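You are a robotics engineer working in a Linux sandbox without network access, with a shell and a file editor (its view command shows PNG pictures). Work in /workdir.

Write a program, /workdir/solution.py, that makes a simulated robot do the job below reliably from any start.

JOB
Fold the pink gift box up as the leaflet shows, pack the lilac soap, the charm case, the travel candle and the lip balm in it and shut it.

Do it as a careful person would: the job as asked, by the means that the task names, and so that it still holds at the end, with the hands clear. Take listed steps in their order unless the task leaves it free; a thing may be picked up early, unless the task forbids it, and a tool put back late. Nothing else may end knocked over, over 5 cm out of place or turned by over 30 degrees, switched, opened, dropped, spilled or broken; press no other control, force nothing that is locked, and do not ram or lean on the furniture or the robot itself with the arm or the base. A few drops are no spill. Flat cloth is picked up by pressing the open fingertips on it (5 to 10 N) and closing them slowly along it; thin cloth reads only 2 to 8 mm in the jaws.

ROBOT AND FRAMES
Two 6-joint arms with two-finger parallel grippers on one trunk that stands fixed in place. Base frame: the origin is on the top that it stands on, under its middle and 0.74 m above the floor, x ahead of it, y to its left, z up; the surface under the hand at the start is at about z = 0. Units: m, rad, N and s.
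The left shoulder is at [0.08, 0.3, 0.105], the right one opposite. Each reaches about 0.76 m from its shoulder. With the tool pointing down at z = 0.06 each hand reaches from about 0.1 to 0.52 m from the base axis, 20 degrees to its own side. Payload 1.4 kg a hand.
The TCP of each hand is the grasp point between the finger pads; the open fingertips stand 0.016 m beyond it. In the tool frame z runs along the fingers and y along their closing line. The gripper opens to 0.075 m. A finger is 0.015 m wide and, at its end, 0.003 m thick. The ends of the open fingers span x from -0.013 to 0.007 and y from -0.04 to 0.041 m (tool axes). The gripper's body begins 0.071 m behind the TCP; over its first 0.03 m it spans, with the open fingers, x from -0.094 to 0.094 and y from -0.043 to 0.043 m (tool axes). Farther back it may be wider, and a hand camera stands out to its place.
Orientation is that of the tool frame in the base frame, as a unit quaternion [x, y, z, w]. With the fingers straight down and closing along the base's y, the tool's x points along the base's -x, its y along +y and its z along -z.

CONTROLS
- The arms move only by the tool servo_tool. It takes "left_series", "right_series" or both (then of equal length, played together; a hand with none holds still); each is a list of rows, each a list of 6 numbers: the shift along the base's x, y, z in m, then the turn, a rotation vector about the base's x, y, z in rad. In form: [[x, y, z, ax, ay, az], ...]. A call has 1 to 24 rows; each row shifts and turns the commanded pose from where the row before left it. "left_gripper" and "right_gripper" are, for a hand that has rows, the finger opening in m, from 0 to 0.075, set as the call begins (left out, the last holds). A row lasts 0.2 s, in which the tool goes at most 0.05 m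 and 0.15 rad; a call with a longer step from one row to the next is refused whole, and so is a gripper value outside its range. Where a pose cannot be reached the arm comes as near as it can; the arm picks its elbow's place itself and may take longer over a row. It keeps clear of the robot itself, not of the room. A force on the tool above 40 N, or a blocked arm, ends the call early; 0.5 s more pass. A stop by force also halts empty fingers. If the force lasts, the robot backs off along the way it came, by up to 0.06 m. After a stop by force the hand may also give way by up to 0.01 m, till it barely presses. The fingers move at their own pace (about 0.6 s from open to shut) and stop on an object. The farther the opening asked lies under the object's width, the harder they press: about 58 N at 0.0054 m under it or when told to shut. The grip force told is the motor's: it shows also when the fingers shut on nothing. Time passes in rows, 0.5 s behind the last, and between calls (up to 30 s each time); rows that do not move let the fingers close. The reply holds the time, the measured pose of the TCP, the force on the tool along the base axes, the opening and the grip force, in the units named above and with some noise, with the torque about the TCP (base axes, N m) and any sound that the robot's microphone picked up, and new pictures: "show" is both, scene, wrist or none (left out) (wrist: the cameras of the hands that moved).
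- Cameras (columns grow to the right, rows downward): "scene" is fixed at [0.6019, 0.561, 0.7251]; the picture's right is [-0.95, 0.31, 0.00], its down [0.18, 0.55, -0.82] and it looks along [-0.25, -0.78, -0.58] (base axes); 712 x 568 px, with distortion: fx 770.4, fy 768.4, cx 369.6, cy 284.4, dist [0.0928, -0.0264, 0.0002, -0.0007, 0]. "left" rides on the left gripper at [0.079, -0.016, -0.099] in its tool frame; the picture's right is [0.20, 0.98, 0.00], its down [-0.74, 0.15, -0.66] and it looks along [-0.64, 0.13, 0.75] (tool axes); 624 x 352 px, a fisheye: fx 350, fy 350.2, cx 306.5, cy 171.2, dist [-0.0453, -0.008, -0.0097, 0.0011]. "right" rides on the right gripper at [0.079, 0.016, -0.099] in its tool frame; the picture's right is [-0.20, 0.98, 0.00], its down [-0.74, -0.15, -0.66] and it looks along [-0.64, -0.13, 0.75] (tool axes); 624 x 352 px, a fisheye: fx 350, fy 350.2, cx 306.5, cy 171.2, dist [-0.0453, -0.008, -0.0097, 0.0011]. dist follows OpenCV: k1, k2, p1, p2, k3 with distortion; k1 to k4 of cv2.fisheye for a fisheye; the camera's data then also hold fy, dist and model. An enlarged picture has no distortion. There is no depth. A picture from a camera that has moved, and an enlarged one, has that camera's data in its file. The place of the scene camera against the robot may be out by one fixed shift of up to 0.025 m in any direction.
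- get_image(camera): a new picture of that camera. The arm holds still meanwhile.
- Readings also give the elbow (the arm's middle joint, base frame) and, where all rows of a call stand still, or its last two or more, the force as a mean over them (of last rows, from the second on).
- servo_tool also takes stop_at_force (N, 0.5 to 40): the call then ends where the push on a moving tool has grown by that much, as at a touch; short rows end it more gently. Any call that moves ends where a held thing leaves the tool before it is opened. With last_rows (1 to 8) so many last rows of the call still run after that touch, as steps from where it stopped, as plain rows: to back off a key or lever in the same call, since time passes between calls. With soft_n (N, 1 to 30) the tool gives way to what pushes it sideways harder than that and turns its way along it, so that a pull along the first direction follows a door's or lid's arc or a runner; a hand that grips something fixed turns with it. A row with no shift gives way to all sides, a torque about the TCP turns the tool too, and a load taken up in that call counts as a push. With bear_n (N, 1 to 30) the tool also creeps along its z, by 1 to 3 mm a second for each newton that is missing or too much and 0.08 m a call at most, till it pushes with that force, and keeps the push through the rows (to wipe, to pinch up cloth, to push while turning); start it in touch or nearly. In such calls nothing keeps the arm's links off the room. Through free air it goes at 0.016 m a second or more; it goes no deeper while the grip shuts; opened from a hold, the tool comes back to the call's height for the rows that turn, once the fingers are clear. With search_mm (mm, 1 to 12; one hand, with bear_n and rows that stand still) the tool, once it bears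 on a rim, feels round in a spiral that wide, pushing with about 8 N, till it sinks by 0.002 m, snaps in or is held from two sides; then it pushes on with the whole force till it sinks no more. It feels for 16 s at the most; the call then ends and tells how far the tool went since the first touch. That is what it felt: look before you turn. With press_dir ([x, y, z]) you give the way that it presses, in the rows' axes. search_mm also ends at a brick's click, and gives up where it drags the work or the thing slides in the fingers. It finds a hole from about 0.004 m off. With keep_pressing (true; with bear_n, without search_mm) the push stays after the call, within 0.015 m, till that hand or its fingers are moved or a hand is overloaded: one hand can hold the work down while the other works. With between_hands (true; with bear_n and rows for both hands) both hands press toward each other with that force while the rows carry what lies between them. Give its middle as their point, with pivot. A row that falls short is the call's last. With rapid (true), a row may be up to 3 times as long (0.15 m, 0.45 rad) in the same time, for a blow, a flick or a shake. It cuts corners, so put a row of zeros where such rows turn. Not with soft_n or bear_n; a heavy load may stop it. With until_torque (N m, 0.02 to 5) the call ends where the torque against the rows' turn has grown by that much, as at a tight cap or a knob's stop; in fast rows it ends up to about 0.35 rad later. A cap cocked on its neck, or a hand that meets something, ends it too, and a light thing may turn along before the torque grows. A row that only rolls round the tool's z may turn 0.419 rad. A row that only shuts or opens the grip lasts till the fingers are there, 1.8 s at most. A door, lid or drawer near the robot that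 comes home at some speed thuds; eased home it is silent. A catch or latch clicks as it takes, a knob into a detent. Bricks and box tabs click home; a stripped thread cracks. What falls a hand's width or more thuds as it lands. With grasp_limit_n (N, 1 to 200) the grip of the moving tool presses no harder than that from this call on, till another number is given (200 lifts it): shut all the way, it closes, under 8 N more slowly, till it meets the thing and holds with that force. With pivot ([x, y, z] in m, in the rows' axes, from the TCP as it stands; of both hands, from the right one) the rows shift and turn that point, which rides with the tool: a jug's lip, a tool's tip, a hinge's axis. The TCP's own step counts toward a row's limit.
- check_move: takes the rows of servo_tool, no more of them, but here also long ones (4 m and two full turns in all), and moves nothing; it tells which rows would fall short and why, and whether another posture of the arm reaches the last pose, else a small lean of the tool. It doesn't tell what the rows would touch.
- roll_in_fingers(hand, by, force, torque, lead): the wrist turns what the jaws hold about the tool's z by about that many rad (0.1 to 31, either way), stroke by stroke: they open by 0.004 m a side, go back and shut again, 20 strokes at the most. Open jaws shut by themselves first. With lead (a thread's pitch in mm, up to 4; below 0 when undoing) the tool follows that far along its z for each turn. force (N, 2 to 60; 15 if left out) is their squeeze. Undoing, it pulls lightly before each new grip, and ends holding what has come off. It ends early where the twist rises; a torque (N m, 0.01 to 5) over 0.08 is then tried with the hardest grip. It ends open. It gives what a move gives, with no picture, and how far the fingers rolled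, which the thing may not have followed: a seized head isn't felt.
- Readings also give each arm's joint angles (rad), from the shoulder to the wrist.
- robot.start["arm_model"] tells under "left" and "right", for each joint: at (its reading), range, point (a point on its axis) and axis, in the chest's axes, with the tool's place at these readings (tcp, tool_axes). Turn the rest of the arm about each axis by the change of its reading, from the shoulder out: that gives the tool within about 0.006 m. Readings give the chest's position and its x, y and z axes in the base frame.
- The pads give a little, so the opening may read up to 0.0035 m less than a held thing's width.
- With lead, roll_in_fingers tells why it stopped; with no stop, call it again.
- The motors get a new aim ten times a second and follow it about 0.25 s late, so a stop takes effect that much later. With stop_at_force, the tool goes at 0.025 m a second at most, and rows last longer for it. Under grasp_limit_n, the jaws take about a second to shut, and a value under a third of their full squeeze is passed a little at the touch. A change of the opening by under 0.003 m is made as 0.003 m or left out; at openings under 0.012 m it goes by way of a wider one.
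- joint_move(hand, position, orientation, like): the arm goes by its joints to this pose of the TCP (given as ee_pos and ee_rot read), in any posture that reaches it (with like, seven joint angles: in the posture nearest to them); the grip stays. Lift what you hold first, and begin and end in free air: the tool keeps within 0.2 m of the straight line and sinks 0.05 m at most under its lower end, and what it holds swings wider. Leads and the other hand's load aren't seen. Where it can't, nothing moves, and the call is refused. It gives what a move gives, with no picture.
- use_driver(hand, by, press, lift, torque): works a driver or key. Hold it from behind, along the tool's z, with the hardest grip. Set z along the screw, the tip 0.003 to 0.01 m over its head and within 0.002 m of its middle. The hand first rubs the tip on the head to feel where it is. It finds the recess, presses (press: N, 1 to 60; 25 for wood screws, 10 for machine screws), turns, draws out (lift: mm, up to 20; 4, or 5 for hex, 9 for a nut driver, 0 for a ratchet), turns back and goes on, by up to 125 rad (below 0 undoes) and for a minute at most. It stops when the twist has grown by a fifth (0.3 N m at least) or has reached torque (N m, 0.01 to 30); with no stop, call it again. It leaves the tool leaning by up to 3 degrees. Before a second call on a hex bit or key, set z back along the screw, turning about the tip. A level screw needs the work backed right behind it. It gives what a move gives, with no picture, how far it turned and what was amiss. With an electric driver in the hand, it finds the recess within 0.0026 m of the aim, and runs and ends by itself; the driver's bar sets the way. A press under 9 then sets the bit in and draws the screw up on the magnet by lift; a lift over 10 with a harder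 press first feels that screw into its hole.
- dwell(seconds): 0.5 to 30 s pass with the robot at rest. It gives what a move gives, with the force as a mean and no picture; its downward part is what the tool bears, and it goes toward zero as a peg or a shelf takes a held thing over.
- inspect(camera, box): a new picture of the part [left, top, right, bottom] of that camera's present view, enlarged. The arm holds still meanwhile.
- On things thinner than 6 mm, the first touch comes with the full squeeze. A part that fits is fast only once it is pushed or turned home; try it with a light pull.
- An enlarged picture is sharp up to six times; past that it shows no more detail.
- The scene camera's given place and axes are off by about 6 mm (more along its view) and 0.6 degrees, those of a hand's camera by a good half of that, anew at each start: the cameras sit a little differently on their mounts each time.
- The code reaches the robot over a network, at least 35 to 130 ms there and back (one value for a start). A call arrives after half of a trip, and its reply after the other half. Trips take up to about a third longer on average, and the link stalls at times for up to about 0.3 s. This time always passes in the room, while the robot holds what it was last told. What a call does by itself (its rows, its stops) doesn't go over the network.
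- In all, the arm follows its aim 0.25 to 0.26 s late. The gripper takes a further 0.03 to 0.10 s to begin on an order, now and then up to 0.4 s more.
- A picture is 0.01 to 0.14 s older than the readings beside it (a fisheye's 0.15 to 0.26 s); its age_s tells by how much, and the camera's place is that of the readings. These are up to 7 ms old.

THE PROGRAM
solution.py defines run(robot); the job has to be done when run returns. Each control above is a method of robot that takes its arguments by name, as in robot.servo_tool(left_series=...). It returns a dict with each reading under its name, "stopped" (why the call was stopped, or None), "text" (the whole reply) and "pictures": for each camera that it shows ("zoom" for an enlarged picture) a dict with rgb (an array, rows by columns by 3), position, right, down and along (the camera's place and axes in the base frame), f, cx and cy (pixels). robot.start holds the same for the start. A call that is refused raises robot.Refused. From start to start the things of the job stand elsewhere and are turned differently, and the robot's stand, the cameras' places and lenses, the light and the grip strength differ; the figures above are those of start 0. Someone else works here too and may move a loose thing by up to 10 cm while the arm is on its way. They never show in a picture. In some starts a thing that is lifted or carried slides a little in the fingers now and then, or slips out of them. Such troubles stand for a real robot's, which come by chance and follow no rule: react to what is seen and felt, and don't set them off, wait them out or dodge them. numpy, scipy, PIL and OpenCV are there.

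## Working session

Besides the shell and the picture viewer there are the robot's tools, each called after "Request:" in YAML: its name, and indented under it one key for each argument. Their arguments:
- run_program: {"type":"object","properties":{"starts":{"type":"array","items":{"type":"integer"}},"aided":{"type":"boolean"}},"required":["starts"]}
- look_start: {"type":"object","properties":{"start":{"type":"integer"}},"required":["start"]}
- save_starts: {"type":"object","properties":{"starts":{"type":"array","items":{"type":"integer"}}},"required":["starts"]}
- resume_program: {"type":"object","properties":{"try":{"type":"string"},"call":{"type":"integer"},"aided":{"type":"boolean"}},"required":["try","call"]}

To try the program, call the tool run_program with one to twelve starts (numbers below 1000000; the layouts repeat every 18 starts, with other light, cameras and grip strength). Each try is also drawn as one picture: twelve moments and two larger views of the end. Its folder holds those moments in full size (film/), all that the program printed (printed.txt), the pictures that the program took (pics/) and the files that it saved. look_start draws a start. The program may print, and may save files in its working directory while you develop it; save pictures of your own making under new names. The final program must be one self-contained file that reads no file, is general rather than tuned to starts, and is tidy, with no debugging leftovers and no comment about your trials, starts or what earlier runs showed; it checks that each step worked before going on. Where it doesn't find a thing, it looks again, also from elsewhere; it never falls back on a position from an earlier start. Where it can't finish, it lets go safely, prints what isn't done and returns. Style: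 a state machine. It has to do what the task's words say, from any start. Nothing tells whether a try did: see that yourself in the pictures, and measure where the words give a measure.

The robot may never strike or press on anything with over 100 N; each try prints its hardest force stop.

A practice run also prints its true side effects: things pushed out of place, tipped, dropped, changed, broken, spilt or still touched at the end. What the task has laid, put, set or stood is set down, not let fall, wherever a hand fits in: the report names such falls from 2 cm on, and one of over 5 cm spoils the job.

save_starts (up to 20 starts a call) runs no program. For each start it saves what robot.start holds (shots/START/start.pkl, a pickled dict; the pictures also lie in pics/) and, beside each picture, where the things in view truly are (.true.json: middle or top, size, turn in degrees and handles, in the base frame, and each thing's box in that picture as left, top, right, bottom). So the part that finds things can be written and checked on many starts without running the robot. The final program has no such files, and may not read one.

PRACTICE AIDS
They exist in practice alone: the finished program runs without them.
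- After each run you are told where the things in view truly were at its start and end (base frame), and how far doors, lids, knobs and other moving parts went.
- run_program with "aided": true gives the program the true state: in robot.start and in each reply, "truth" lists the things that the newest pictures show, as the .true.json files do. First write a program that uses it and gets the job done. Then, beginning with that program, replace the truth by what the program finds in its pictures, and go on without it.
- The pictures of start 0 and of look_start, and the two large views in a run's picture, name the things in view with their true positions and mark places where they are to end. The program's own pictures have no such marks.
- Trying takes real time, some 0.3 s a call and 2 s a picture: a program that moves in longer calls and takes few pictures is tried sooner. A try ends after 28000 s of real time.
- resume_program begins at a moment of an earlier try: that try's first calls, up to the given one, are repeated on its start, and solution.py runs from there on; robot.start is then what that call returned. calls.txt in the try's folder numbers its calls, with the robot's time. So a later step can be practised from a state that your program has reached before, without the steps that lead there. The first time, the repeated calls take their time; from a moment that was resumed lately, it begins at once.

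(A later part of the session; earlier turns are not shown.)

```bash
cd /workdir && cat src/h_job.py
```

```text
# ---------------------------------------------------------------- the job

FRONT, LID = ["front", "top", "inner"], ["back", "lid", "tuck"]
WINGS = {"right": "wing+", "left": "wing-"}
SIDE_GRIPS = [edge_grip(name, 0.033, s * X, 0, 15) for name in SIDES.values() for s in (1, -1)]
WALL_GRIPS = SIDE_GRIPS + [front_grip(Y), front_grip(-Y)]

# Each ear's hand, and how far it is overbent. The ear of the side that no hand holds while the
# front is rolled is bent less, so that it springs against the front wall.
EARS = {"back ear+": ("left", 175), "front ear+": ("left", 135),
        "back ear-": ("right", 175), "front ear-": ("right", 175)}

# The angles that the locked front wall holds.
LOCKED = {"top": 86, "inner": 94, "side+": 89.5, "side-": 89.5, "front ear+": 90, "front ear-": 90}

# The shapes in which the front and the lid can come to rest, from open to shut.
FRONT_SHAPES = [
    {**dict(zip(FRONT, angles)), "side+": 69, "side-": 69, "front ear+": 68, "front ear-": 80}
    for angles in ((0, 0, 0), (42, 0, 0), (50, 20, 15), (50, 33, 35), (51, 40, 63))
] + [{**LOCKED, "front": 89.3}]
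LID_SHAPES = [dict(zip(LID, angles)) for angles in (
    (17, 1, 44), (46, 3, 44), (46, 25, 44), (48, 40, 60), (88, 92, 86))]

# Each gift's place in the box: x, y and heading.
SLOTS = {"lilac soap": (-0.005, 0.05, 0), "charm case": (0.015, -0.052, 90),
         "travel candle": (-0.035, -0.01, 0), "lip balm": (0.019, -0.0035, 90)}

# Corners of the floor that the lid's flaps leave free, and of each gift's share of it.
FLOOR = (-0.066, -0.083), (0.046, 0.082)
ZONES = {"lilac soap": ((-0.06, 0.016), (0.046, 0.082)),
         "charm case": ((-0.016, -0.083), (0.046, -0.025)),
         "travel candle": ((-0.066, -0.045), (-0.005, 0.02)), "lip balm": FLOOR}

# Where to start again after trouble in a state, if not at that state itself.
RESTARTS = {"clear_table": "survey", "centre_blank": "survey", "fold_side": "lift_sides",
            "raise_front": "check_front", "roll_front": "check_front", "scoop_front": "check_front",
            "pinch_front": "check_front", "lock_front": "check_front",
            "crease_wings": "fold_wing",
            "raise_lid": "check_lid", "tuck_in": "check_lid", "press_home": "check_lid"}

# What is in doubt at such a new start: the creases, and the shapes that the box may have.
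DOUBTS = {"lift_sides": (SIDES.values(), []), "fold_ear": (EARS, []),
          "check_front": ([], FRONT_SHAPES), "fold_tuck": (LID, []),
          "fold_wing": (WINGS.values(), []), "check_lid": ([], LID_SHAPES)}

# How often a state may be entered, where that is not twelve times.
PATIENCE = {"clear_table": 20, "overhang": 16, "pack": 28}


def springs_to(angle):
    """The angle at which a crease comes to rest after it has been bent so far."""
    return 0.533 * (angle - 9) + 2


class Job(Packer):
    """The states. Each looks whether its work is done, does one piece of it if not, and
    gives the name of the state that comes next."""

    def __init__(self, robot, site):
        super().__init__(robot, site)
        self.packed, self.flush = [], False
        self.state, self.failed, self.trouble, self.visits = "survey", None, None, Counter()

    def survey(self):
        for postures in self.site.rising:
            self.pose_arms(postures)
        views = [self.picture("scene")]
        self.tracker.locate(views)
        self.tracker.observe(views, 0.03, 8)
        views += self.scan(HIGH_UP)
        self.gifts = {}
        self.note_gifts(views, GIFTS)
        self.spots = free_spots(views[1:])
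        self.site.measure(views[1:])
        return "clear_table"

    def clear_table(self):
        self.seek(GIFTS)
        for name, place in self.gifts.items():
            if self.site.aside(place[:3, 3]) < 0:
                self.park(name, relay=True)
                return "clear_table"
        return "centre_blank"

    def park(self, name, relay=False):
        """Carries a gift out of the work area, or else relays it to the hand that can."""
        others = [place[:3, 3] for other, place in self.gifts.items() if other != name]
        spots = [spot for spot in self.spots if all(norm(spot - other) > 0.1 for other in others)]
        aside = [spot for spot in spots if self.site.aside(spot) > 0.02]
        aside.sort(key=lambda spot: self.site.berth(spot) + 0.1 * norm(spot - self.gifts[name][:3, 3]))
        midway = sorted(spots + [self.box.centre + CARD / 2 * Z],
                        key=lambda spot: norm(spot - self.site.middle)) if relay else []
        for spot in aside[:20] + midway[:1]:
            hand = self.site.hand_for(spot)
            targets = [place for place in turned(pose(spot), 45) if self.site.aside(spot) < 0
                       or self.easiest(hand, turned(place, GIFTS[name].period), 26)[0] > 0.1]
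            if targets and self.plan(name, targets, ANY_LEAN)[0] > 0.01:
                return self.carry(name, targets, ANY_LEAN)
        raise Trouble(f"there is no place to put the {name} aside")

    def centre_blank(self):
        middle = apply(self.box.place, -0.045 * X)
        if abs(middle - self.site.middle)[1] < 0.09:
            return "calibrate"
        hand, spot = self.site.hand_for(middle), middle + max(0.0, 0.24 - middle[0]) * X
        self.make_way(hand)
        self.drag({hand: spot}, pose((self.site.middle - spot) * (1, 1.1, 0)) @ self.box.place)
        self.look()
        return "centre_blank"

    def calibrate(self):
        """Learns the arms' errors from pictures of the blank in several postures."""
        self.look()
        for hand in HANDS:
            self.make_way(hand)
            for posture in self.site.calibration[hand]:
                self.pose_arms({hand: posture})
                self.glance(hand)
        for view in self.views:
            self.tracker.correct(view)
        self.site.edge = table_end(self.views, self.site.pivot, self.site.outward)
        return "overhang"

    def flat_sides(self):
        return [name for name in SIDES.values() if self.box.angles[name] < 25]

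    def overhang(self):
        """Slides the blank until ears of its flat sides stand out over the table's edge."""
        goal = self.site.overhang(self.flat_sides())[0]
        miss = difference(self.box.place, goal)
        if (abs(miss[:3] @ self.site.outward) + 0.12 * abs(miss[5]) < 0.024
                and abs(miss[:3] @ np.cross(Z, self.site.outward)) < 0.03):
            return "lift_sides"
        swing = np.clip(deg(miss[5]), -60, 60)
        if abs(swing) > 35:
            goal = lying(*self.site.pivot[:2], self.box.heading + swing) @ pose(0.04 * X)
        middle = apply(self.box.place, -0.04 * X)
        middle[0] += np.clip(0.22 - middle[0], 0, 0.05)
        if len(self.site.hands) == 1:
            self.make_way(*self.site.hands)
            self.twirl(*self.site.hands, middle, goal)
        else:
            self.drag({hand: middle + 0.1 * s * about(Z, -swing / 2) @ Y
                       for hand, s in HANDS.items()}, goal)
        self.look()
        return "overhang"

    def lift_sides(self):
        """Bends the side walls by their ears, far enough to be gripped themselves."""
        if not self.flat_sides():
            return "fold_side"
        place, grips, home = self.site.overhang(self.flat_sides())
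        if not near(self.box.place, place, 0.04, 12):
            return "overhang"
        names, home = [name for name, _ in grips.values()], self.box.placed(home)

        def bent(box, angle):
            return box.folded(dict.fromkeys(names, angle))

        if len(grips) == 1:
            self.make_way(*grips)
        self.slide_on(grips, bent(self.box, 25), sink=0.007)
        self.clamp(grips, bent(self.box, 25).raised(0.002))
        self.guide(bent(home, 45).raised(0.002), bent(home, 84), bent(home, springs_to(84)))
        for hand in grips:
            self.release(hand, 0.03)
        self.tracker.expect(self.box, names)
        self.look()
        return "lift_sides"

    def fold_side(self):
        for side, name in SIDES.items():
            if self.box.angles[name] < 62:
                (hand, frame), s = self.site.stand_in(side, "side"), HANDS[side]
                station = frame @ lying(0.29, 0, 0)
                if self.shift_box(station, 0.08, 30, SIDE_GRIPS):
                    return "fold_side"
                self.take(hand, edge_grip(name, 0.04, -X, 0, 15), 0.03)
                self.guide(self.box.placed(frame @ lying(0.3, 0.03 * s, -8 * s)).folded({name: 138}))
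                self.guide(self.box.placed(station).folded({name: 74}))
                self.release(hand)
                self.tracker.expect(self.box, [name])
                self.look()
                return "fold_side"
        return "fold_ear"

    def fold_ear(self):
        def setting(name):
            side, most = EARS[name]
            hand, frame = self.site.stand_in(side, "side")
            station = frame @ lying(0.29, 0, 8 * HANDS[side])
            return not near(self.box.place, station, 0.15, 45), name, most, hand, frame, station

        due = [setting(name) for name, (_, most) in EARS.items()
               if self.box.angles[name] < springs_to(most) - 22]
        if not due:
            return "raise_front"
        _, name, most, hand, frame, station = min(due, key=lambda ear: ear[0])
        if self.shift_box(station, 0.06, 24, SIDE_GRIPS):
            return "fold_ear"
        panel = PANELS[name]
        grip = name, fingertip(panel.hinge + 0.038 * panel.outward,
                               tool_axes(-panel.hinge * Y, -panel.outward))

        def within_reach(box, angles, margin):
            for angle in angles:
                if self.arms.ease(hand, on(box.folded({name: angle}), grip)) > margin:
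                    return box.folded({name: angle})
            raise Trouble(f"the {name} is out of reach")

        self.take(hand, grip, shape=within_reach(self.box, np.arange(self.box.angles[name], 90, 5), 0.15))
        bent = within_reach(self.box.placed(station), range(most, 100, -5), 0)
        rest = springs_to(bent.angles[name] - 12)
        self.guide(bent)
        self.guide(bent.placed(frame @ lying(0.28, 0, 0)).folded({name: rest + 10}))
        self.release(hand)
        self.tracker.expect(self.box.folded({name: rest}), [name])
        self.look()
        return "fold_ear"

    def raise_front(self):
        """The right hand tips the box by a side wall, so that the left can grip the front."""
        wall, edge = edge_grip("side-", 0.033, -X, 0.04, 28), edge_grip("inner", 0.03, Y, 0.025, 20)
        if self.shift_box(self.site.rolling, *self.site.leeway, SIDE_GRIPS):
            return "raise_front"
        self.take("right", wall)
        flat = self.box.placed(self.site.rolling).folded({"side-": 80})
        if sum(self.box.angles[name] for name in FRONT) > 35:
            self.guide(flat.raised(0.003), flat)
            self.guide(flat.folded({"side-": 94}), right=("base", -14))
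            return "roll_front" if self.box.angles["inner"] < 25 else "scoop_front"
        tipped = flat.placed(flat.place @ motion(vec(0, 0, 0, rad(-24), 0, 0), 0.11 * Y))
        self.guide(flat.raised(0.004), tipped.folded({"side-": 75}))
        self.slide_on({"left": edge}, flat.folded({"front": 30}), run_in=0.05)
        self.guide(flat)
        self.clamp({"left": edge}, flat.folded({"front": 30}))
        self.guide(flat.folded({"front": 80, "side-": 76}), right=("base", -10), left=("front", 3))
        self.guide(flat.folded({"front": 80, "side-": 94}), flat.folded({"front": 92, "side-": 94}),
                   right=("base", -12), left=("front", 3.5))
        self.guide(self.box.folded({"front": 50}), right=("base", -14))
        self.release("left")
        self.tracker.expect(self.box.folded({"front": 42}), ["front"])
        self.glance("left")
        return "roll_front"

    def straddle(self, point, tilt, offset, force):
        """Joint aims for one left fingertip at a point, the jaws open across the front wall."""
        tool = fingertip(point, about(Y, tilt) @ tool_axes(-Z, Y, 20), offset)
        return self.arms.solve("left", self.box.place @ tool, self.box.place[:3, :3] @ force)

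    def roll_front(self):
        """While the right hand holds the box, the left rolls the inner wall over the ears."""
        rolled, opening = max(10, self.box.angles["top"] + self.box.angles["inner"]), 0.052

        def push(front, roll, force, gap=0.0):
            top = min(68, max(roll / 2, roll - 12))
            frame = Box(lying(0, 0, 0), {"front": front, "top": top, "inner": roll - top}).frames["inner"]
            return self.straddle(
                apply(frame, vec(0.144, 0.045, -CARD / 2 - gap)),
                np.interp(roll + front, (50, 100, 140, 215), (12, 25, 25, 4)), -opening / 2 - 0.002,
                force * frame[:3, 2] - min(force, np.interp(roll, (40, 85, 125), (0, 1.2, 5.5))) * X)

        def roll(angles, force):
            self.arms.play({"left": [push(90, max(angle, rolled), force) for angle in angles]},
                           pace=0.012)

        self.arms.play({"left": self.arms.route("left", push(self.box.angles["front"], rolled, 0, 0.03),
                                                self.clearance())}, {"left": opening}, rest=1)
        self.glance("left")
        start = self.box.angles["front"]
        if start + rolled < 38:
            raise Trouble("the front wall is not up")
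        self.arms.play({"left": [push(start + share * (90 - start), rolled, 2.5 * share)
                                 for share in np.linspace(0, 1, 5)]}, pace=0.02)
        roll((25, 40, 55), 5)
        roll((70, 88), 7)
        # Easing off lets an ear that the wall has dragged along slide back under the wall's top.
        for angles, force in (((78,), 2), ((95,), 7), ((85,), 2), ((105, 125), 7)) * 3:
            roll(angles, force)
        return "pinch_front"

    def scoop_front(self):
        """Takes up a front that was rolled and has sprung open: one finger lifts it from behind."""
        def push(front, tilt, opening, force, gap=0.0):
            frame = Box(lying(0, 0, 0), {"front": front}).frames["front"]
            return self.straddle(apply(frame, vec(0.097, 0.045, -CARD / 2)) + gap * X, tilt,
                                 opening / 2, force * frame[:3, 2])

        self.arms.play({"left": self.arms.route("left", push(45, 50, 0.07, 0, 0.04),
                                                self.clearance())}, {"left": 0.07})
        self.arms.play({"left": [push(front, 50, 0.07, (front - 45) / 7)
                                 for front in (45, 60, 75, 90)]}, pace=0.015)
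        self.arms.play({"left": [push(90, 45, 0.037, 6)]}, {"left": 0.037}, may_slip=True)
        for height, load in ((0.037, 0), (0.02, 6)) * 5:
            aim = self.straddle(vec(0.0682, 0.045, height), 28, 0.037 / 2, vec(-5, 0, -load))
            self.arms.play({"left": [aim]}, pace=0.012, may_slip=True)
        return "pinch_front"
< truncated lines 298-326 >
...ntil the tabs click."""
        spot = fingertip(vec(0.0545, -0.072, 0.045), tool_axes(vec(0.25, 0.25, -1), about(Z, 160) @ X))
        if "right" in self.grips:
            self.release("right", 0.024)
            self.rise("right", height=0.025)
        self.arms.travel({"right": pose(0.018 * Z) @ self.box.place @ spot}, {"right": 0}, 0.045, 1)
        self.tracker.expect(self.box.folded({**LOCKED, "front": 90, "top": 68, "inner": 112}))
        self.glance("right")
        tool, way = self.box.place @ spot, 0.12 * self.box.place[:3, 0] - Z
        self.arms.settle({"right": pose(0.012 * Z) @ tool})

        def press(force):
            self.arms.play({"right": [self.arms.solve("right", tool, force * way)]},
                           pace=0.012, rest=1, may_slip=True)
            if (self.arms.tool("right") - tool)[2, 3] < -0.018:
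                raise Trouble("the finger is not on the wall")

        # Should the finger skid off the wall, the left hand keeps its hold for the next press.
        with suppress(Trouble):
            for force in (3, 12, 20, 25):
                press(force)
            # The pads hold the inner wall back, so they let go of it while it is being pressed.
            self.arms.play({"left": [self.arms.joints("left")]}, {"left": 0.0135}, rest=4,
                           may_slip=True)
            self.arms.grip({"left": 0.02 if self.arms.clicks else 0})
            press(29)
            press(0)
        self.rise("right", height=0.06)
        if not self.arms.clicks and self.visits["lock_front"] % 4:
            self.arms.play({"left": [self.arms.aim["left"]]}, {"left": 0}, may_slip=True, squeeze=3)
            return "lock_front"
        self.release("left", 0.03 if self.arms.clicks else 0.05)
        self.tracker.expect(self.box.folded(LOCKED), shapes=[] if self.arms.clicks else FRONT_SHAPES)
        self.look()
        return "check_front"

    def check_front(self):
        if self.box.angles["front"] < 78 or not self.arms.clicks:
            self.arms.clicks = 0
            return "raise_front"
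        self.tracker.locked = FRONT_SHAPES[-1]
        return "fold_tuck"

    def fold_tuck(self):
        """One hand tips the box by its front, so that the other can grip the lid's flap."""
        if self.box.angles["tuck"] > 30 and self.box.angles["back"] > 9:
            return "fold_wing"
        if self.shift_box(self.site.tucking, *self.site.leeway, WALL_GRIPS):
            return "fold_tuck"
        (holder, wall), (hand, edge) = self.site.tuck_grips.items()
        flat = self.box.placed(self.site.tucking)
        self.take(holder, wall)
        self.guide(flat.raised(0.003),
                   flat.placed(flat.place @ motion(vec(0, 0, 0, 0, rad(6), 0), 0.068 * X)))
        self.slide_on({hand: edge}, self.box.folded({"tuck": 20}))
        self.guide(flat)
        self.clamp({hand: edge}, flat.folded({"tuck": 25, "back": 4}))
        self.guide(flat.folded({"tuck": 95, "back": 1}),
                   flat.folded({"tuck": 30, "lid": 8, "back": 64}))
        self.guide(flat.folded({"tuck": 48, "lid": 2, "back": 22}))
        self.release(hand)
        self.release(holder)
        self.tracker.expect(flat.folded({"tuck": 44, "lid": 1, "back": 17}), ["back", "tuck"])
        self.look()
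        return "fold_tuck"

    def fold_wing(self):
        for side, name in WINGS.items():
            if self.box.angles[name] < 50:
                hand, frame = self.site.stand_in(side, "wing")
                station = frame @ lying(0.15, 0, 180)
                if self.shift_box(station, 0.03, 10, WALL_GRIPS):
                    return "fold_wing"
                grips = {hand: edge_grip(name, 0.028, X, -0.015, 20)}
                shape = self.box.folded({name: max(20, self.box.angles[name])})
                self.make_way(hand)
                self.slide_on(grips, shape, sink=0.006)
                self.clamp(grips, shape)
                self.guide(shape.placed(frame @ lying(0.17, 0, 180 - 12 * HANDS[side]))
                           .folded({name: 135}))
                self.guide(shape.placed(station).folded({name: 75}))
                self.release(hand)
                self.tracker.expect(self.box.folded({name: 67}), [name])
                self.look()
                return "fold_wing"
        return "crease_wings"

    def crease_wings(self):
        """Both hands iron the wings flat on the lid, so that they spring back to upright."""
        if min(self.box.angles[name] for name in WINGS.values()) > 82:
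            return "pack"
        if self.shift_box(self.site.ironing, 0.04, 12, WALL_GRIPS):
            return "crease_wings"
        opening, flat = 0.036, self.box.folded({"back": 0, "lid": 0})

        def finger(hand, box, inward, height):
            spot = vec(-0.181, -HANDS[hand] * (0.087 - inward), height)
            axes = box.place[:3, :3] @ about(X, 22 * HANDS[hand]) @ tool_axes(-Z, X, 10)
            return fingertip(apply(box.frames["lid"], spot), axes, HANDS[hand] * opening / 2)

        self.arms.travel({hand: finger(hand, self.box, -0.032, 0.06) for hand in HANDS},
                         dict.fromkeys(HANDS, opening), self.clearance())
        for *where, squeeze, load in ((self.box, -0.028, 0.021, 0, 0), (self.box, -0.003, 0.021, 1.8, 0),
                                      (flat, 0, 0.021, 2, 0), (flat, 0.01, 0.017, 4.5, 2),
                                      (flat, 0.025, 0, 4, 7)):
            self.arms.play({hand: [self.arms.solve(hand, finger(hand, *where),
                                                   squeeze * s * flat.place[:3, 1] - load * Z)]
                            for hand, s in HANDS.items()}, pace=0.015)
        self.rise(*HANDS, height=0.07)
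        self.tracker.expect(self.box.folded(dict.fromkeys(WINGS.values(), 89)), WINGS.values())
        self.look()
        return "crease_wings"

    def pack(self):
        if self.shift_box(self.site.packing, 0.035, 10, WALL_GRIPS):
            return "pack"
        self.gifts = {name: place for name, place in self.gifts.items() if not self.by_box(place)}
        self.note_gifts(self.views, GIFTS, in_box=True)
        self.seek(GIFTS)
        if all(self.lies_in(name, FLOOR) for name in GIFTS):
            self.packed = list(GIFTS)
            return "raise_lid"
        self.packed = [name for name in GIFTS if self.lies_in(name, ZONES[name])]
        due = [name for name in GIFTS if name not in self.packed]
        targets = turned(self.box.place @ lying(*SLOTS[due[0]]), 180)
        if self.plan(due[0], targets, BOX_LEAN)[0] < 0.02:
            self.park(due[0])
        else:
            self.carry(due[0], targets, BOX_LEAN)
        self.tracker.expect(self.box)
        self.look()
        return "pack"

    def lies_in(self, name, zone):
        outline = apply(invert(self.box.place) @ self.gifts[name], GIFTS[name].rings[1])[:, :2]
        excess = max((zone[0] - outline).max(), (outline - zone[1]).max())
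        return excess < (0.003 if name in self.packed else 0)

    def poke(self, hand, point, pitch, force=ORIGIN, opening=0.0):
        """Joint aims for the lower fingertip at a point, the hand coming from its end of the box."""
        along = vec(-HANDS[hand] * np.cos(rad(pitch)), 0, -np.sin(rad(pitch)))
        axes = about(Z, HANDS[hand] * self.site.slants[hand]) @ tool_axes(along, Y, 12)
        tool = fingertip(point + self.site.push_line * Y, axes, HANDS[hand] * opening / 2)
        return self.arms.solve(hand, self.box.place @ tool, self.box.place[:3, :3] @ force)

    def raise_lid(self):
        """The right fingertip swings back wall and lid up; the left hand steadies the box."""
        def push(back, lid, pitch, radius):
            frame = Box(np.eye(4), {"back": back, "lid": lid}).frames["lid"]
            return self.poke("right", apply(frame, vec(-0.109 - radius, 0, -CARD)), pitch,
                             0.14 / max(radius, 0.04) * frame[:3, 2])

        def lead(*points):
            self.arms.play({"left": [self.poke("left", vec(x, 0, z), pitch)
                                     for x, z, pitch in points]}, {"left": 0}, rest=1)

        if self.shift_box(self.site.closing, *self.site.leeway, WALL_GRIPS):
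            return "raise_lid"
        self.take("left", front_grip(Y), 0.022)
        self.guide(self.box.placed(self.site.closing))
        self.pose_arms({"right": self.site.lookout("right", self.box)})
        self.glance("right")
        under = [self.poke("right", vec(x, 0, 0.012), 25) for x in (-0.28, -0.24, -0.2)]
        self.arms.play({"right": self.arms.route("right", under[0], self.clearance())},
                       {"right": 0}, 0.048)
        lid = self.box.angles["lid"]
        if lid < 15:
            self.arms.play({"right": under + [push(back, 5, 18, 0.085)
                                              for back in (20, 35, 50, 65, 80, 90)]}, pace=0.025)
            self.arms.play({"right": [push(70, 0, 18, 0.085)]})
            swing = [push(90, *step) for step in (
                (5, 18, 0.09), (20, 25, 0.09), (35, 35, 0.085), (50, 45, 0.08))]
        else:
            # A creased lid gives way before the back wall does, so the push begins low down.
            swing = under + [push(*step) for step in (
                (45, lid, 18, 0.024), (60, lid + 5, 18, 0.022), (75, lid + 10, 25, 0.022),
                (88, 50, 35, 0.022), (88, 52, 42, 0.055))]
        self.release("left", 0.022)
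        self.arms.play({"left": [self.poke("left", vec(0.1, 0, 0.07), 65)]})
        lead((0.1, 0.04, 40), (0.068, 0.028, 35))
        self.arms.play({"right": swing + [push(90, 60, 50, 0.075)]}, pace=0.02)
        lead((0.115, 0.05, 40), (0.115, 0.13, 55))
        self.tracker.expect(self.box.folded({"back": 91, "lid": 54}))
        self.glance("left")
        return "tuck_in"

    def tuck_in(self):
        """One left finger folds the flap in behind the front, and the other then shuts the lid.

        The right hand backs the box meanwhile.
        """
        opening = 0.04

        def push(lid, tuck, pitch, force, gap=0.0):
            frame = Box(np.eye(4), {"back": 88, "lid": lid, "tuck": tuck}).frames["tuck"]
            return self.poke("left", apply(frame, vec(-0.2533, 0, -CARD / 2 - gap)), pitch,
                             force * (frame[:3, 2] - 0.2 * Z), opening)

        def steady(force):
            return self.poke("right", vec(-0.07, 0, 0.032), 25, force * X)

        lid = self.box.angles["back"] + self.box.angles["lid"] - 88
        if not (self.box_seen and 42 < lid < 70):
            raise Trouble("the lid is not over the box")
        self.arms.play({"left": [push(lid, 45, 55, 0, 0.025), push(lid + 5, 60, 55, 1.5)]},
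                       {"left": opening}, 0.02)
        self.arms.play({"right": [self.poke("right", vec(x, 0, z), pitch) for x, z, pitch in (
            (-0.05, 0.09, 40), (-0.1, 0.09, 30), (-0.1, 0.032, 25))] + [steady(1)]}, pace=0.025)
        steps = [(push(*step), step[-1]) for step in (
            (66, 80, 45, 4), (68, 104, 40, 5.7), (74, 104, 40, 5.7), (81, 102, 45, 5))]
        steps += [(self.poke("left", vec(x, 0, z), pitch, vec(-force, 0, -load), opening), force)
                  for x, z, pitch, force, load in (
                      (0.05, 0.05, 65, 4.5, 2), (0.054, 0.05, 80, 3, 2.5), (0.066, 0.052, 88, 0, 2),
                      (0.078, 0.05, 90, 0, 2.5), (0.078, 0.043, 90, 0, 4))]
        for aim, force in steps:
            self.arms.play({"left": [aim], "right": [steady(max(1, force))]}, pace=0.012,
                           may_slip=True)
        self.rise("left")
        self.release("right", 0)
        self.tracker.expect(self.box.folded(LID_SHAPES[-1]), shapes=LID_SHAPES)
        self.look()
        return "check_lid"

    def press_home(self):
        """Two fingertips press the lid flush with the front wall, and feel that it gets there."""
        spot = fingertip(vec(0.0575, 0, 0.0445), tool_axes(vec(0.08, 0, -1), about(Z, -12) @ X))
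        tool = self.box.place @ spot
        self.arms.travel({"left": pose(0.025 * Z) @ tool}, {"left": 0.02}, self.clearance())
        self.arms.settle({"left": pose(0.025 * Z) @ tool})
        self.arms.play({"left": [self.arms.solve("left", tool, -force * Z) for force in (0, 18)]},
                       pace=0.012, rest=3)
        self.flush = (self.arms.tool("left") - tool)[2, 3] < 0.008
        self.rise("left")
        self.tracker.expect(self.box, shapes=LID_SHAPES)
        self.look()
        return "check_lid"

    def check_lid(self):
        if self.box.angles["back"] + self.box.angles["lid"] < 155:
            self.flush = False
            return "raise_lid"
        return "done" if self.flush else "press_home"

    def let_go(self):
        """Sets down what is carried, frees the hands and lifts them clear."""
        if self.load:
            _, hand, lean, source = self.load
            if self.arms.width(hand) > 0.015:
                if not near(self.arms.tool(hand), grasp(source, lean), 0.02, 10):
                    self.ferry(source)
                self.arms.lower(hand, grasp(source, lean))
                self.unload()
            self.load = None
        for hand in list(self.grips):
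            self.release(hand, 0.03)
        self.rise(*HANDS, height=0.06)

    def recover(self):
        """Lets go, finds the box anew and goes back to the start of the step that failed."""
        state = RESTARTS.get(self.failed, self.failed)
        self.misses, self.attempt = self.misses + self.attempt, []
        self.let_go()
        if state != "survey":
            box = Box(lying(*self.box.centre[:2], self.box.heading), self.rested)
            self.tracker.expect(box, *DOUBTS.get(state, ()))
            self.look()
        return state

    def step(self):
        try:
            return getattr(self, self.state)()
        except (Trouble, self.robot.Refused) as trouble:
            self.trouble = trouble
            if self.state != "recover":
                self.failed = self.state
            return "recover"

    def give_up(self):
        state = self.failed if self.state == "recover" else self.state
        missing = ", ".join(name for name in GIFTS if name not in self.packed) or "none"
        print(f"Not done: the box is not shut. Stopped at '{state.replace('_', ' ')}' "
              f"({self.trouble or 'no progress'}). Gifts not packed: {missing}.")
        for _ in range(3):
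            try:
                return self.let_go()
            except (Trouble, self.robot.Refused):
                continue

    def work(self):
        while self.state != "done":
            self.visits[self.state] += 1
            if self.visits[self.state] > PATIENCE.get(self.state, 12):
                return self.give_up()
            self.state = self.step()


def run(robot):
    side = open_side(View("scene", robot.start["pictures"]["scene"]))
    Job(Mirror(robot) if side == "left" else robot, Corner() if side else Site()).work()
```

```bash
cd /workdir && cat src/ff_site.py src/g_bench.py
```

```text
# ---------------------------------------------------------------- where the work is done
# Postures are those of the left arm, unless they are listed by hand.

UPRIGHT = vec(0, -0.35, 1.55, 1.45, 0, 0)
HIGH_UP = vec(0, -0.35, 1.55, 1.45, -0.7, -1.57)
LOOKOUT = vec(-0.2, -0.03, 1.85, 1.15, -1.03, -1.7)
STAND_BY = vec(-0.05, 0.1, 1.65, 1.2, 0, 0)
FOLDED = vec(0, -0.4, 1.75, 1.48, 0, 0)
CALIBRATION = np.array([(-0.45, 0.4, 1.55, 1.2, -0.5, -1.2), (0.2, 0.1, 2.25, 1.3, -1.25, -1.65),
                        (0.15, -0.2, 2.4, 1.1, -1.2, -0.45), (-1, -0.05, 1.95, 1.2, 0.05, 1.8),
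                        (-0.9, 0.2, 1.7, 1.2, 0.35, 0.6)])
SIDES = {"left": "side+", "right": "side-"}


def mirrored(hand, posture, swing=0.0):
    """A posture for either arm, swung outward about the shoulder."""
    return (posture + vec(swing, 0, 0, 0, 0, 0)) * vec(HANDS[hand], 1, 1, 1, *[HANDS[hand]] * 2)


def edge_grip(name, radius, camera_side, offset, lean):
    """A grip across a flap's free edge: the flap, and the tool's pose on the flat blank."""
    panel = PANELS[name]
    return name, pose(panel.hinge + radius * panel.outward + offset * camera_side,
                      tool_axes(-panel.outward, camera_side, lean))


def front_grip(camera_side):
    """A grip from above on the locked front wall."""
    return "base", fingertip(vec(0.0634, 0, 0.016), tool_axes(-Z, camera_side, 15))


class Site:
    """The robot faces the table's edge squarely, and both hands work between the arms."""

    # The hands that can go anywhere, and the way to the table's free edge.
    hands, outward = list(HANDS), X
    # Where the blank is looked at, and where it is turned.
    middle, pivot = vec(0.26, 0, 0), vec(0.25, 0, 0)
    # The box's places for the steps, and how far from them the holding hand may take it over.
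    rolling, tucking = lying(0.265, 0, 66), lying(0.27, 0.08, 108)
    ironing, packing, closing = lying(0.15, 0, 180), lying(0.27, 0.085, 95), lying(0.28, 0.09, 95)
    leeway = 0.15, 72
    # Hand and grip for the front wall and for the lid's flap, while that is folded.
    tuck_grips = {"left": front_grip(Y), "right": edge_grip("tuck", 0.027, Y, 0, 25)}
    # While the lid is shut: how far each hand comes from aside, and the y at which they push.
    slants, push_line = {"left": 0, "right": 0}, 0.0

    rising = [{hand: mirrored(hand, posture) for hand in HANDS} for posture in (UPRIGHT, HIGH_UP)]
    stand_by = {hand: mirrored(hand, STAND_BY) for hand in HANDS}
    calibration = {hand: mirrored(hand, CALIBRATION) for hand in HANDS}
    # The swings of a scan, each with how far aside the table has to go on for it.
    swings = (0, 0), (0.65, 0.33), (1.3, 0.5), (1.85, 0.7)

    def __init__(self):
        self.edge, self.fences = None, [(vec(0.87, 0, 0.5), 0.035)]

    def measure(self, views):
        """Notes the table's free edge, and fences off what lies beyond its two ends."""
        self.edge = table_end(views, self.pivot, self.outward)
        low, high = CELLS[0, bare_table(views).sum(0) > 25, 1][[0, -1]]
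        self.fences[1:] = (Y, -low), (-Y, high)

    def lookout(self, hand, box):
        return mirrored(hand, LOOKOUT)

    def hand_for(self, point):
        return min(self.hands, key=lambda hand: norm(point - shoulder(hand)))

    def aside(self, point):
        """How far a point is outside the work area."""
        return abs(point[1]) - 0.45

    def berth(self, point):
        """How far a point is from the best places for putting a gift aside."""
        return norm((point[0] - 0.22, abs(point[1]) - 0.55))

    def overhang(self, sides):
        """For flat sides: where the blank is gripped, by which grips, and where it goes then."""
        grips = {hand: edge_grip(name, 0.033, -X, -0.088, 22)
                 for hand, name in SIDES.items() if name in sides}
        return lying(self.edge - 0.022, 0, 0), grips, lying(0.3, 0, 0)

    def stand_in(self, hand, flap):
        """The hand that does this one's work on a kind of flap, and the frame of its places."""
        return hand, np.eye(4)

    def way(self, box, place):
        """The stages by which the box goes to a place."""
        return box.stages(box.placed(place))


class Corner(Site):
    """The robot stands aslant in a corner, and the leaflet hems its left arm in.

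    The right hand does all that one hand can do. For the rest it brings the box toward the
    left hand, which reaches through between the mast and the leaflet.
    """

    hands, outward = ["right"], about(Z, 225) @ X
    middle, pivot = vec(0.31, -0.3, 0), vec(0.39, -0.44, 0)
    rolling, tucking = lying(0.26, -0.2, 115), lying(0.3, -0.33, 298)
    ironing, packing, closing = lying(0.2, -0.22, 160), lying(0.36, -0.24, 115), lying(0.31, -0.195, 117)
    leeway = 0.035, 12
    tuck_grips = {"right": front_grip(-Y), "left": edge_grip("tuck", 0.027, -Y, 0, 25)}
    slants, push_line = {"left": 0, "right": 55}, 0.035
    turns = {("left", "side"): 32, ("right", "side"): -72, ("left", "wing"): 36, ("right", "wing"): -72}

    rising = [{"left": mirrored("left", FOLDED, swing), "right": mirrored("right", posture)}
              for swing, posture in ((0.1, UPRIGHT), (-1.1, HIGH_UP))]
    stand_by = {"left": rising[-1]["left"], "right": mirrored("right", STAND_BY, 1)}
    calibration = {"left": np.array([(-1.1, 0.1, 1.4, 1.2, 0, 0)]),
                   "right": mirrored("right", CALIBRATION, 1)}
    swings = (0, 0), (-0.65, 0), *Site.swings[1:]

    def __init__(self):
        super().__init__()
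        self.fences = []

    def measure(self, views):
        """Notes the table's free edge, and fences off the leaflet, which leans back."""
        self.edge = table_end(views, self.pivot, self.outward)
        depth = table_end(views, vec(0.23, -0.23, 0), -self.outward)
        self.fences[:] = [(0.89 * self.outward + 0.45 * Z, 0.89 * depth)]
        if depth < 0.19:
            raise Trouble("the leaflet leaves too little room")

    def lookout(self, hand, box):
        offset = (box.corners().mean(0) - shoulder(hand))[:2]
        if hand == "right":
            return mirrored(hand, LOOKOUT, 1 - rad(min(bearing(offset), 20)))
        return vec(-1.15, 0.3, 1.1, np.interp(norm(offset), (0.5, 0.85), (1.5, 1.2)), 0, 0)

    def aside(self, point):
        return norm((point - shoulder("right"))[:2]) - 0.55

    def berth(self, point):
        return norm(point - vec(0.6, -0.55, 0))

    def overhang(self, sides):
        name, s = ("side-", -1) if "side-" in sides else ("side+", 1)
        centre = (self.edge - 0.09) * self.outward + 0.66 * np.cross(Z, self.outward)
        place = lying(*centre[:2], 160 - 90 * s)
        return place, {"right": edge_grip(name, 0.033, s * X, -0.088, 10)}, pose(-0.09 * self.outward) @ place

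    def stand_in(self, hand, flap):
        axes = about(Z, self.turns[hand, flap])
        return "right", pose(shoulder("right") - axes @ shoulder(hand), axes)

    def way(self, box, place):
        """A wide turn is made away from the leaflet and the arm's foot."""
        boxes = [box, box.placed(place)]
        if abs(wrap(boxes[1].heading - box.heading)) > 40:
            turning = [box] + box.stages(boxes[1])
            boxes[1:1] = [stage.placed(pose((self.pivot - apply(stage.place, -0.06 * X)) * (1, 1, 0))
                                       @ stage.place) for stage in turning]
        return [stage for start, end in zip(boxes, boxes[1:]) for stage in start.stages(end)]


class Mirror:
    """The robot as a mirror shows it, so that a corner on either side is worked the same way."""

    FLIP = vec(1, -1, 1)

    def __init__(self, robot):
        self.robot, self.Refused = robot, robot.Refused

    @staticmethod
    def swap(name):
        hand, mark, rest = name.partition("_")
        return OTHER.get(hand, hand) + mark + rest

    def reflect(self, reply):
        reply = {self.swap(name): value for name, value in reply.items()}
        for hand in HANDS:
            reply[hand + "_ee_pos"] = self.FLIP * reply[hand + "_ee_pos"]
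            reply[hand + "_ee_rot"] = vec(*-self.FLIP, 1) * reply[hand + "_ee_rot"]
        return reply

    def dwell(self, seconds):
        return self.reflect(self.robot.dwell(seconds=seconds))

    def servo_tool(self, **orders):
        for name in {"left_series", "right_series"} & set(orders):
            orders[name] = (np.r_[self.FLIP, -self.FLIP] * orders[name]).tolist()
        return self.reflect(self.robot.servo_tool(
            **{self.swap(name): value for name, value in orders.items()}))

    def get_image(self, camera):
        picture = dict(self.robot.get_image(camera=self.swap(camera))["pictures"][self.swap(camera)])
        picture.update({name: self.FLIP * picture[name] for name in ("position", "down", "along")},
                       right=-self.FLIP * picture["right"], rgb=np.asarray(picture["rgb"])[:, ::-1])
        picture["cx"] = picture["rgb"].shape[1] - 1 - picture["cx"]
        return {"pictures": {camera: picture}}


# ---------------------------------------------------------------- handling the box

def on(box, grip):
    return box.frames[grip[0]] @ grip[1]


def near(a, b, distance, angle):
    step = difference(a, b)
    return norm(step[:3]) < distance and norm(step[3:]) < rad(angle)


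class Bench:
    """Looking at the box, holding it down, gripping its flaps and moving them."""

    def __init__(self, robot, site):
        self.robot, self.site, self.tracker = robot, site, Tracker()
        self.arms = Arms(robot, self.tracker, site.fences)
        self.grips, self.balance, self.rested, self.views = {}, {}, {}, []
        self.box_seen = False

    @property
    def box(self):
        return self.tracker.box

    def picture(self, camera):
        joints = self.arms.joints(camera) if camera in HANDS else None
        view = View(camera, self.robot.get_image(camera=camera)["pictures"][camera], joints,
                    self.balance.get(camera))
        self.balance[camera] = view.balance
        self.tracker.correct(view)
        return view

    def glance(self, *hands, span=0.02, swing=6):
        """Fits the box to pictures from where the hands are; gives the pictures."""
        views = [self.picture(hand) for hand in hands]
        self.box_seen = self.tracker.observe(views, span, swing) > 0.25
        if not self.box_seen and len(views) > 1:
            self.tracker.locate(views + [self.picture("scene")])
            if self.tracker.observe(views, span, swing) < 0.25:
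                raise Trouble("the box is not to be seen")
        return views

    def look(self):
        """Looks at the box from above with both hands' cameras."""
        self.pose_arms({hand: self.site.lookout(hand, self.box) for hand in HANDS})
        self.views = self.glance(*HANDS, span=0.12, swing=40)
        self.rested = self.box.angles

    def clearance(self):
        return max(0.06, self.box.corners()[:, 2].max() + 0.025)

    def pose_arms(self, postures):
        """Takes arms to their postures; one that reaches over to the other side goes first."""
        over = [hand for hand in postures if HANDS[hand] * self.arms.tool(hand)[1, 3] < 0.04]
        for group in (over, [hand for hand in postures if hand not in over]):
            paths = {hand: self.arms.route(hand, postures[hand], self.clearance())
                     for hand in group if norm(self.arms.aim[hand] - postures[hand]) > 0}
            if paths:
                self.arms.play(paths, dict.fromkeys(paths, OPEN), 0.048, rest=1)

    def make_way(self, hand):
        """Takes the other hand, if it is idle, out of this one's way."""
        if OTHER[hand] not in self.grips:
            self.pose_arms({OTHER[hand]: self.site.stand_by[OTHER[hand]]})

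    def rise(self, *hands, height=0.05):
        """Takes the load off the hands and lifts them straight up."""
        tools = {hand: self.arms.tool(hand) for hand in hands}
        self.arms.play({hand: [self.arms.nearest(hand, pose(share * height * Z) @ tool)
                               for share in (0, 0.5, 1)] for hand, tool in tools.items()},
                       may_slip=True)

    def drag(self, spots, place):
        """Slides the blank to a place under shut fingers."""
        tilt, swing = (-12, 165) if len(spots) > 1 else (10, 105)
        axes = {hand: tool_axes(about(X, tilt * s) @ -Z, about(Z, swing * s) @ X, 10)
                for hand, s in HANDS.items()}
        self.rub(spots, place, lambda hand, box: axes[hand], 0, 6)

    def twirl(self, hand, spot, place):
        """Slides and turns the blank to a place under one hand's open fingers."""
        halfway = blend(self.box.place, place, 0.5)
        inward = shoulder(hand) - apply(halfway @ invert(self.box.place), spot)
        axes = halfway[:3, :3].T @ tool_axes(-Z, inward, 10)
        self.rub({hand: spot}, place, lambda _, box: box.place[:3, :3] @ axes, 0.07, 12)

    def rub(self, spots, place, axes, opening, force):
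        """Presses fingertips on spots of the blank and moves them as it is to move."""
        def pressing(hand, point, box=self.box):
            return fingertip(point, axes(hand, box))

        self.arms.travel({hand: pressing(hand, spot + 0.025 * Z) for hand, spot in spots.items()},
                         dict.fromkeys(spots, opening), self.clearance())
        stages, paths = [self.box] + self.box.stages(self.box.placed(place)), {}
        for hand, spot in spots.items():
            spot = spot + self.arms.lower(hand, pressing(hand, spot)) * Z
            points = [apply(box.place @ invert(self.box.place), spot) for box in stages]
            paths[hand] = [
                self.arms.solve(hand, pressing(hand, end, box),
                                force * (0.55 * (end - start) / (norm(end - start) + 1e-3) - Z))
                for start, end, box in zip([spot] + points, points, stages)]
        self.tracker.expect(stages[-1])
        self.arms.play(paths, pace=0.018)
        self.rise(*spots, height=0.03)

    def slide_on(self, grips, shape, run_in=0.04, sink=0.0):
        """Slides open jaws over the edges of low flaps, as they lie in `shape`."""
        tools = {hand: pose(-sink * Z) @ on(shape, grip) for hand, grip in grips.items()}
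        ready = {hand: pose(run_in * shape.place[:3, :3] @ PANELS[grips[hand][0]].outward) @ tool
                 for hand, tool in tools.items()}
        self.arms.travel(ready, dict.fromkeys(grips, 0.044), self.clearance())
        self.arms.settle(ready)
        self.arms.play({hand: self.arms.line(hand, tool) for hand, tool in tools.items()},
                       pace=0.02)

    def take(self, hand, grip, opening=0.04, shape=None):
        """Grips a raised flap, coming along the fingers; the jaws turn it as it is in `shape`."""
        shape = shape or self.box
        tool = pose(on(self.box, grip)[:3, 3], on(shape, grip)[:3, :3])
        self.make_way(hand)
        self.arms.travel({hand: tool @ pose(-0.045 * Z)}, {hand: opening}, self.clearance())
        self.arms.settle({hand: tool @ pose(-0.045 * Z)})
        self.arms.move(hand, tool)
        self.clamp({hand: grip}, shape)

    def clamp(self, grips, shape):
        """Shuts the jaws on flaps, and checks that there is card between them."""
        self.grips.update(grips)
        self.arms.play({hand: [self.arms.solve(hand, on(shape, grip))]
                        for hand, grip in grips.items()}, dict.fromkeys(grips, 0), rest=2)
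        self.check_grips()
        self.tracker.expect(shape)

    def check_grips(self):
        for hand, (name, _) in self.grips.items():
            if not 0.001 < self.arms.width(hand) < 0.014:
                raise Trouble(f"the {hand} hand does not hold the {name} panel")

    def guide(self, *goals, **loads):
        """Takes the box through these states by the flaps that the hands hold.

        A hand's load is a panel and a force along that panel's normal.
        """
        stages = [box for start, goal in zip((self.box, *goals), goals)
                  for box in start.stages(goal)]
        paths = {}
        for hand, grip in self.grips.items():
            name, force = loads.get(hand, ("base", 0))
            paths[hand] = [self.arms.solve(hand, on(box, grip), force * box.frames[name][:3, 2])
                           for box in stages]
        self.arms.play(paths)
        self.tracker.expect(goals[-1])
        self.check_grips()

    def release(self, hand, opening=0.04):
        """Takes the load off the jaws, opens them and draws them off the flap."""
        self.grips.pop(hand, None)
        self.arms.play({hand: [self.arms.joints(hand)]}, may_slip=True)
        self.arms.grip({hand: opening})
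        tool = self.arms.tool(hand)
        self.arms.play({hand: [self.arms.nearest(hand, tool @ pose(-way * Z))
                               for way in (0.02, 0.04)]}, may_slip=True)

    def shift_box(self, place, distance, angle, grips):
        """Unless the box is that near a place, moves it toward there; tells whether it did.

        It goes as far as the best of these wall grips allows.
        """
        if near(self.box.place, place, distance, angle):
            return False
        stages = [self.box] + self.site.way(self.box, place)

        def merit(choice):
            hand, grip = choice
            hover = self.arms.ease(hand, on(self.box, grip) @ pose(-0.06 * Z))
            ease = np.minimum.accumulate([min(hover, self.arms.ease(hand, on(box, grip)))
                                          for box in stages])
            return np.sum(ease > 0.12), np.sum(np.maximum(ease, 0))

        hand, grip = max(((hand, grip) for hand in self.site.hands for grip in grips), key=merit)
        count = merit((hand, grip))[0]
        if count < 2:
            raise Trouble("no hand can move the box")
        self.take(hand, grip, 0.024)
        self.guide(*[box.raised(0.002) for box in stages[:count]], stages[count - 1])
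        self.arms.settle({hand: on(self.box, grip)})
        self.release(hand, 0.024)
        self.look()
        return True
```

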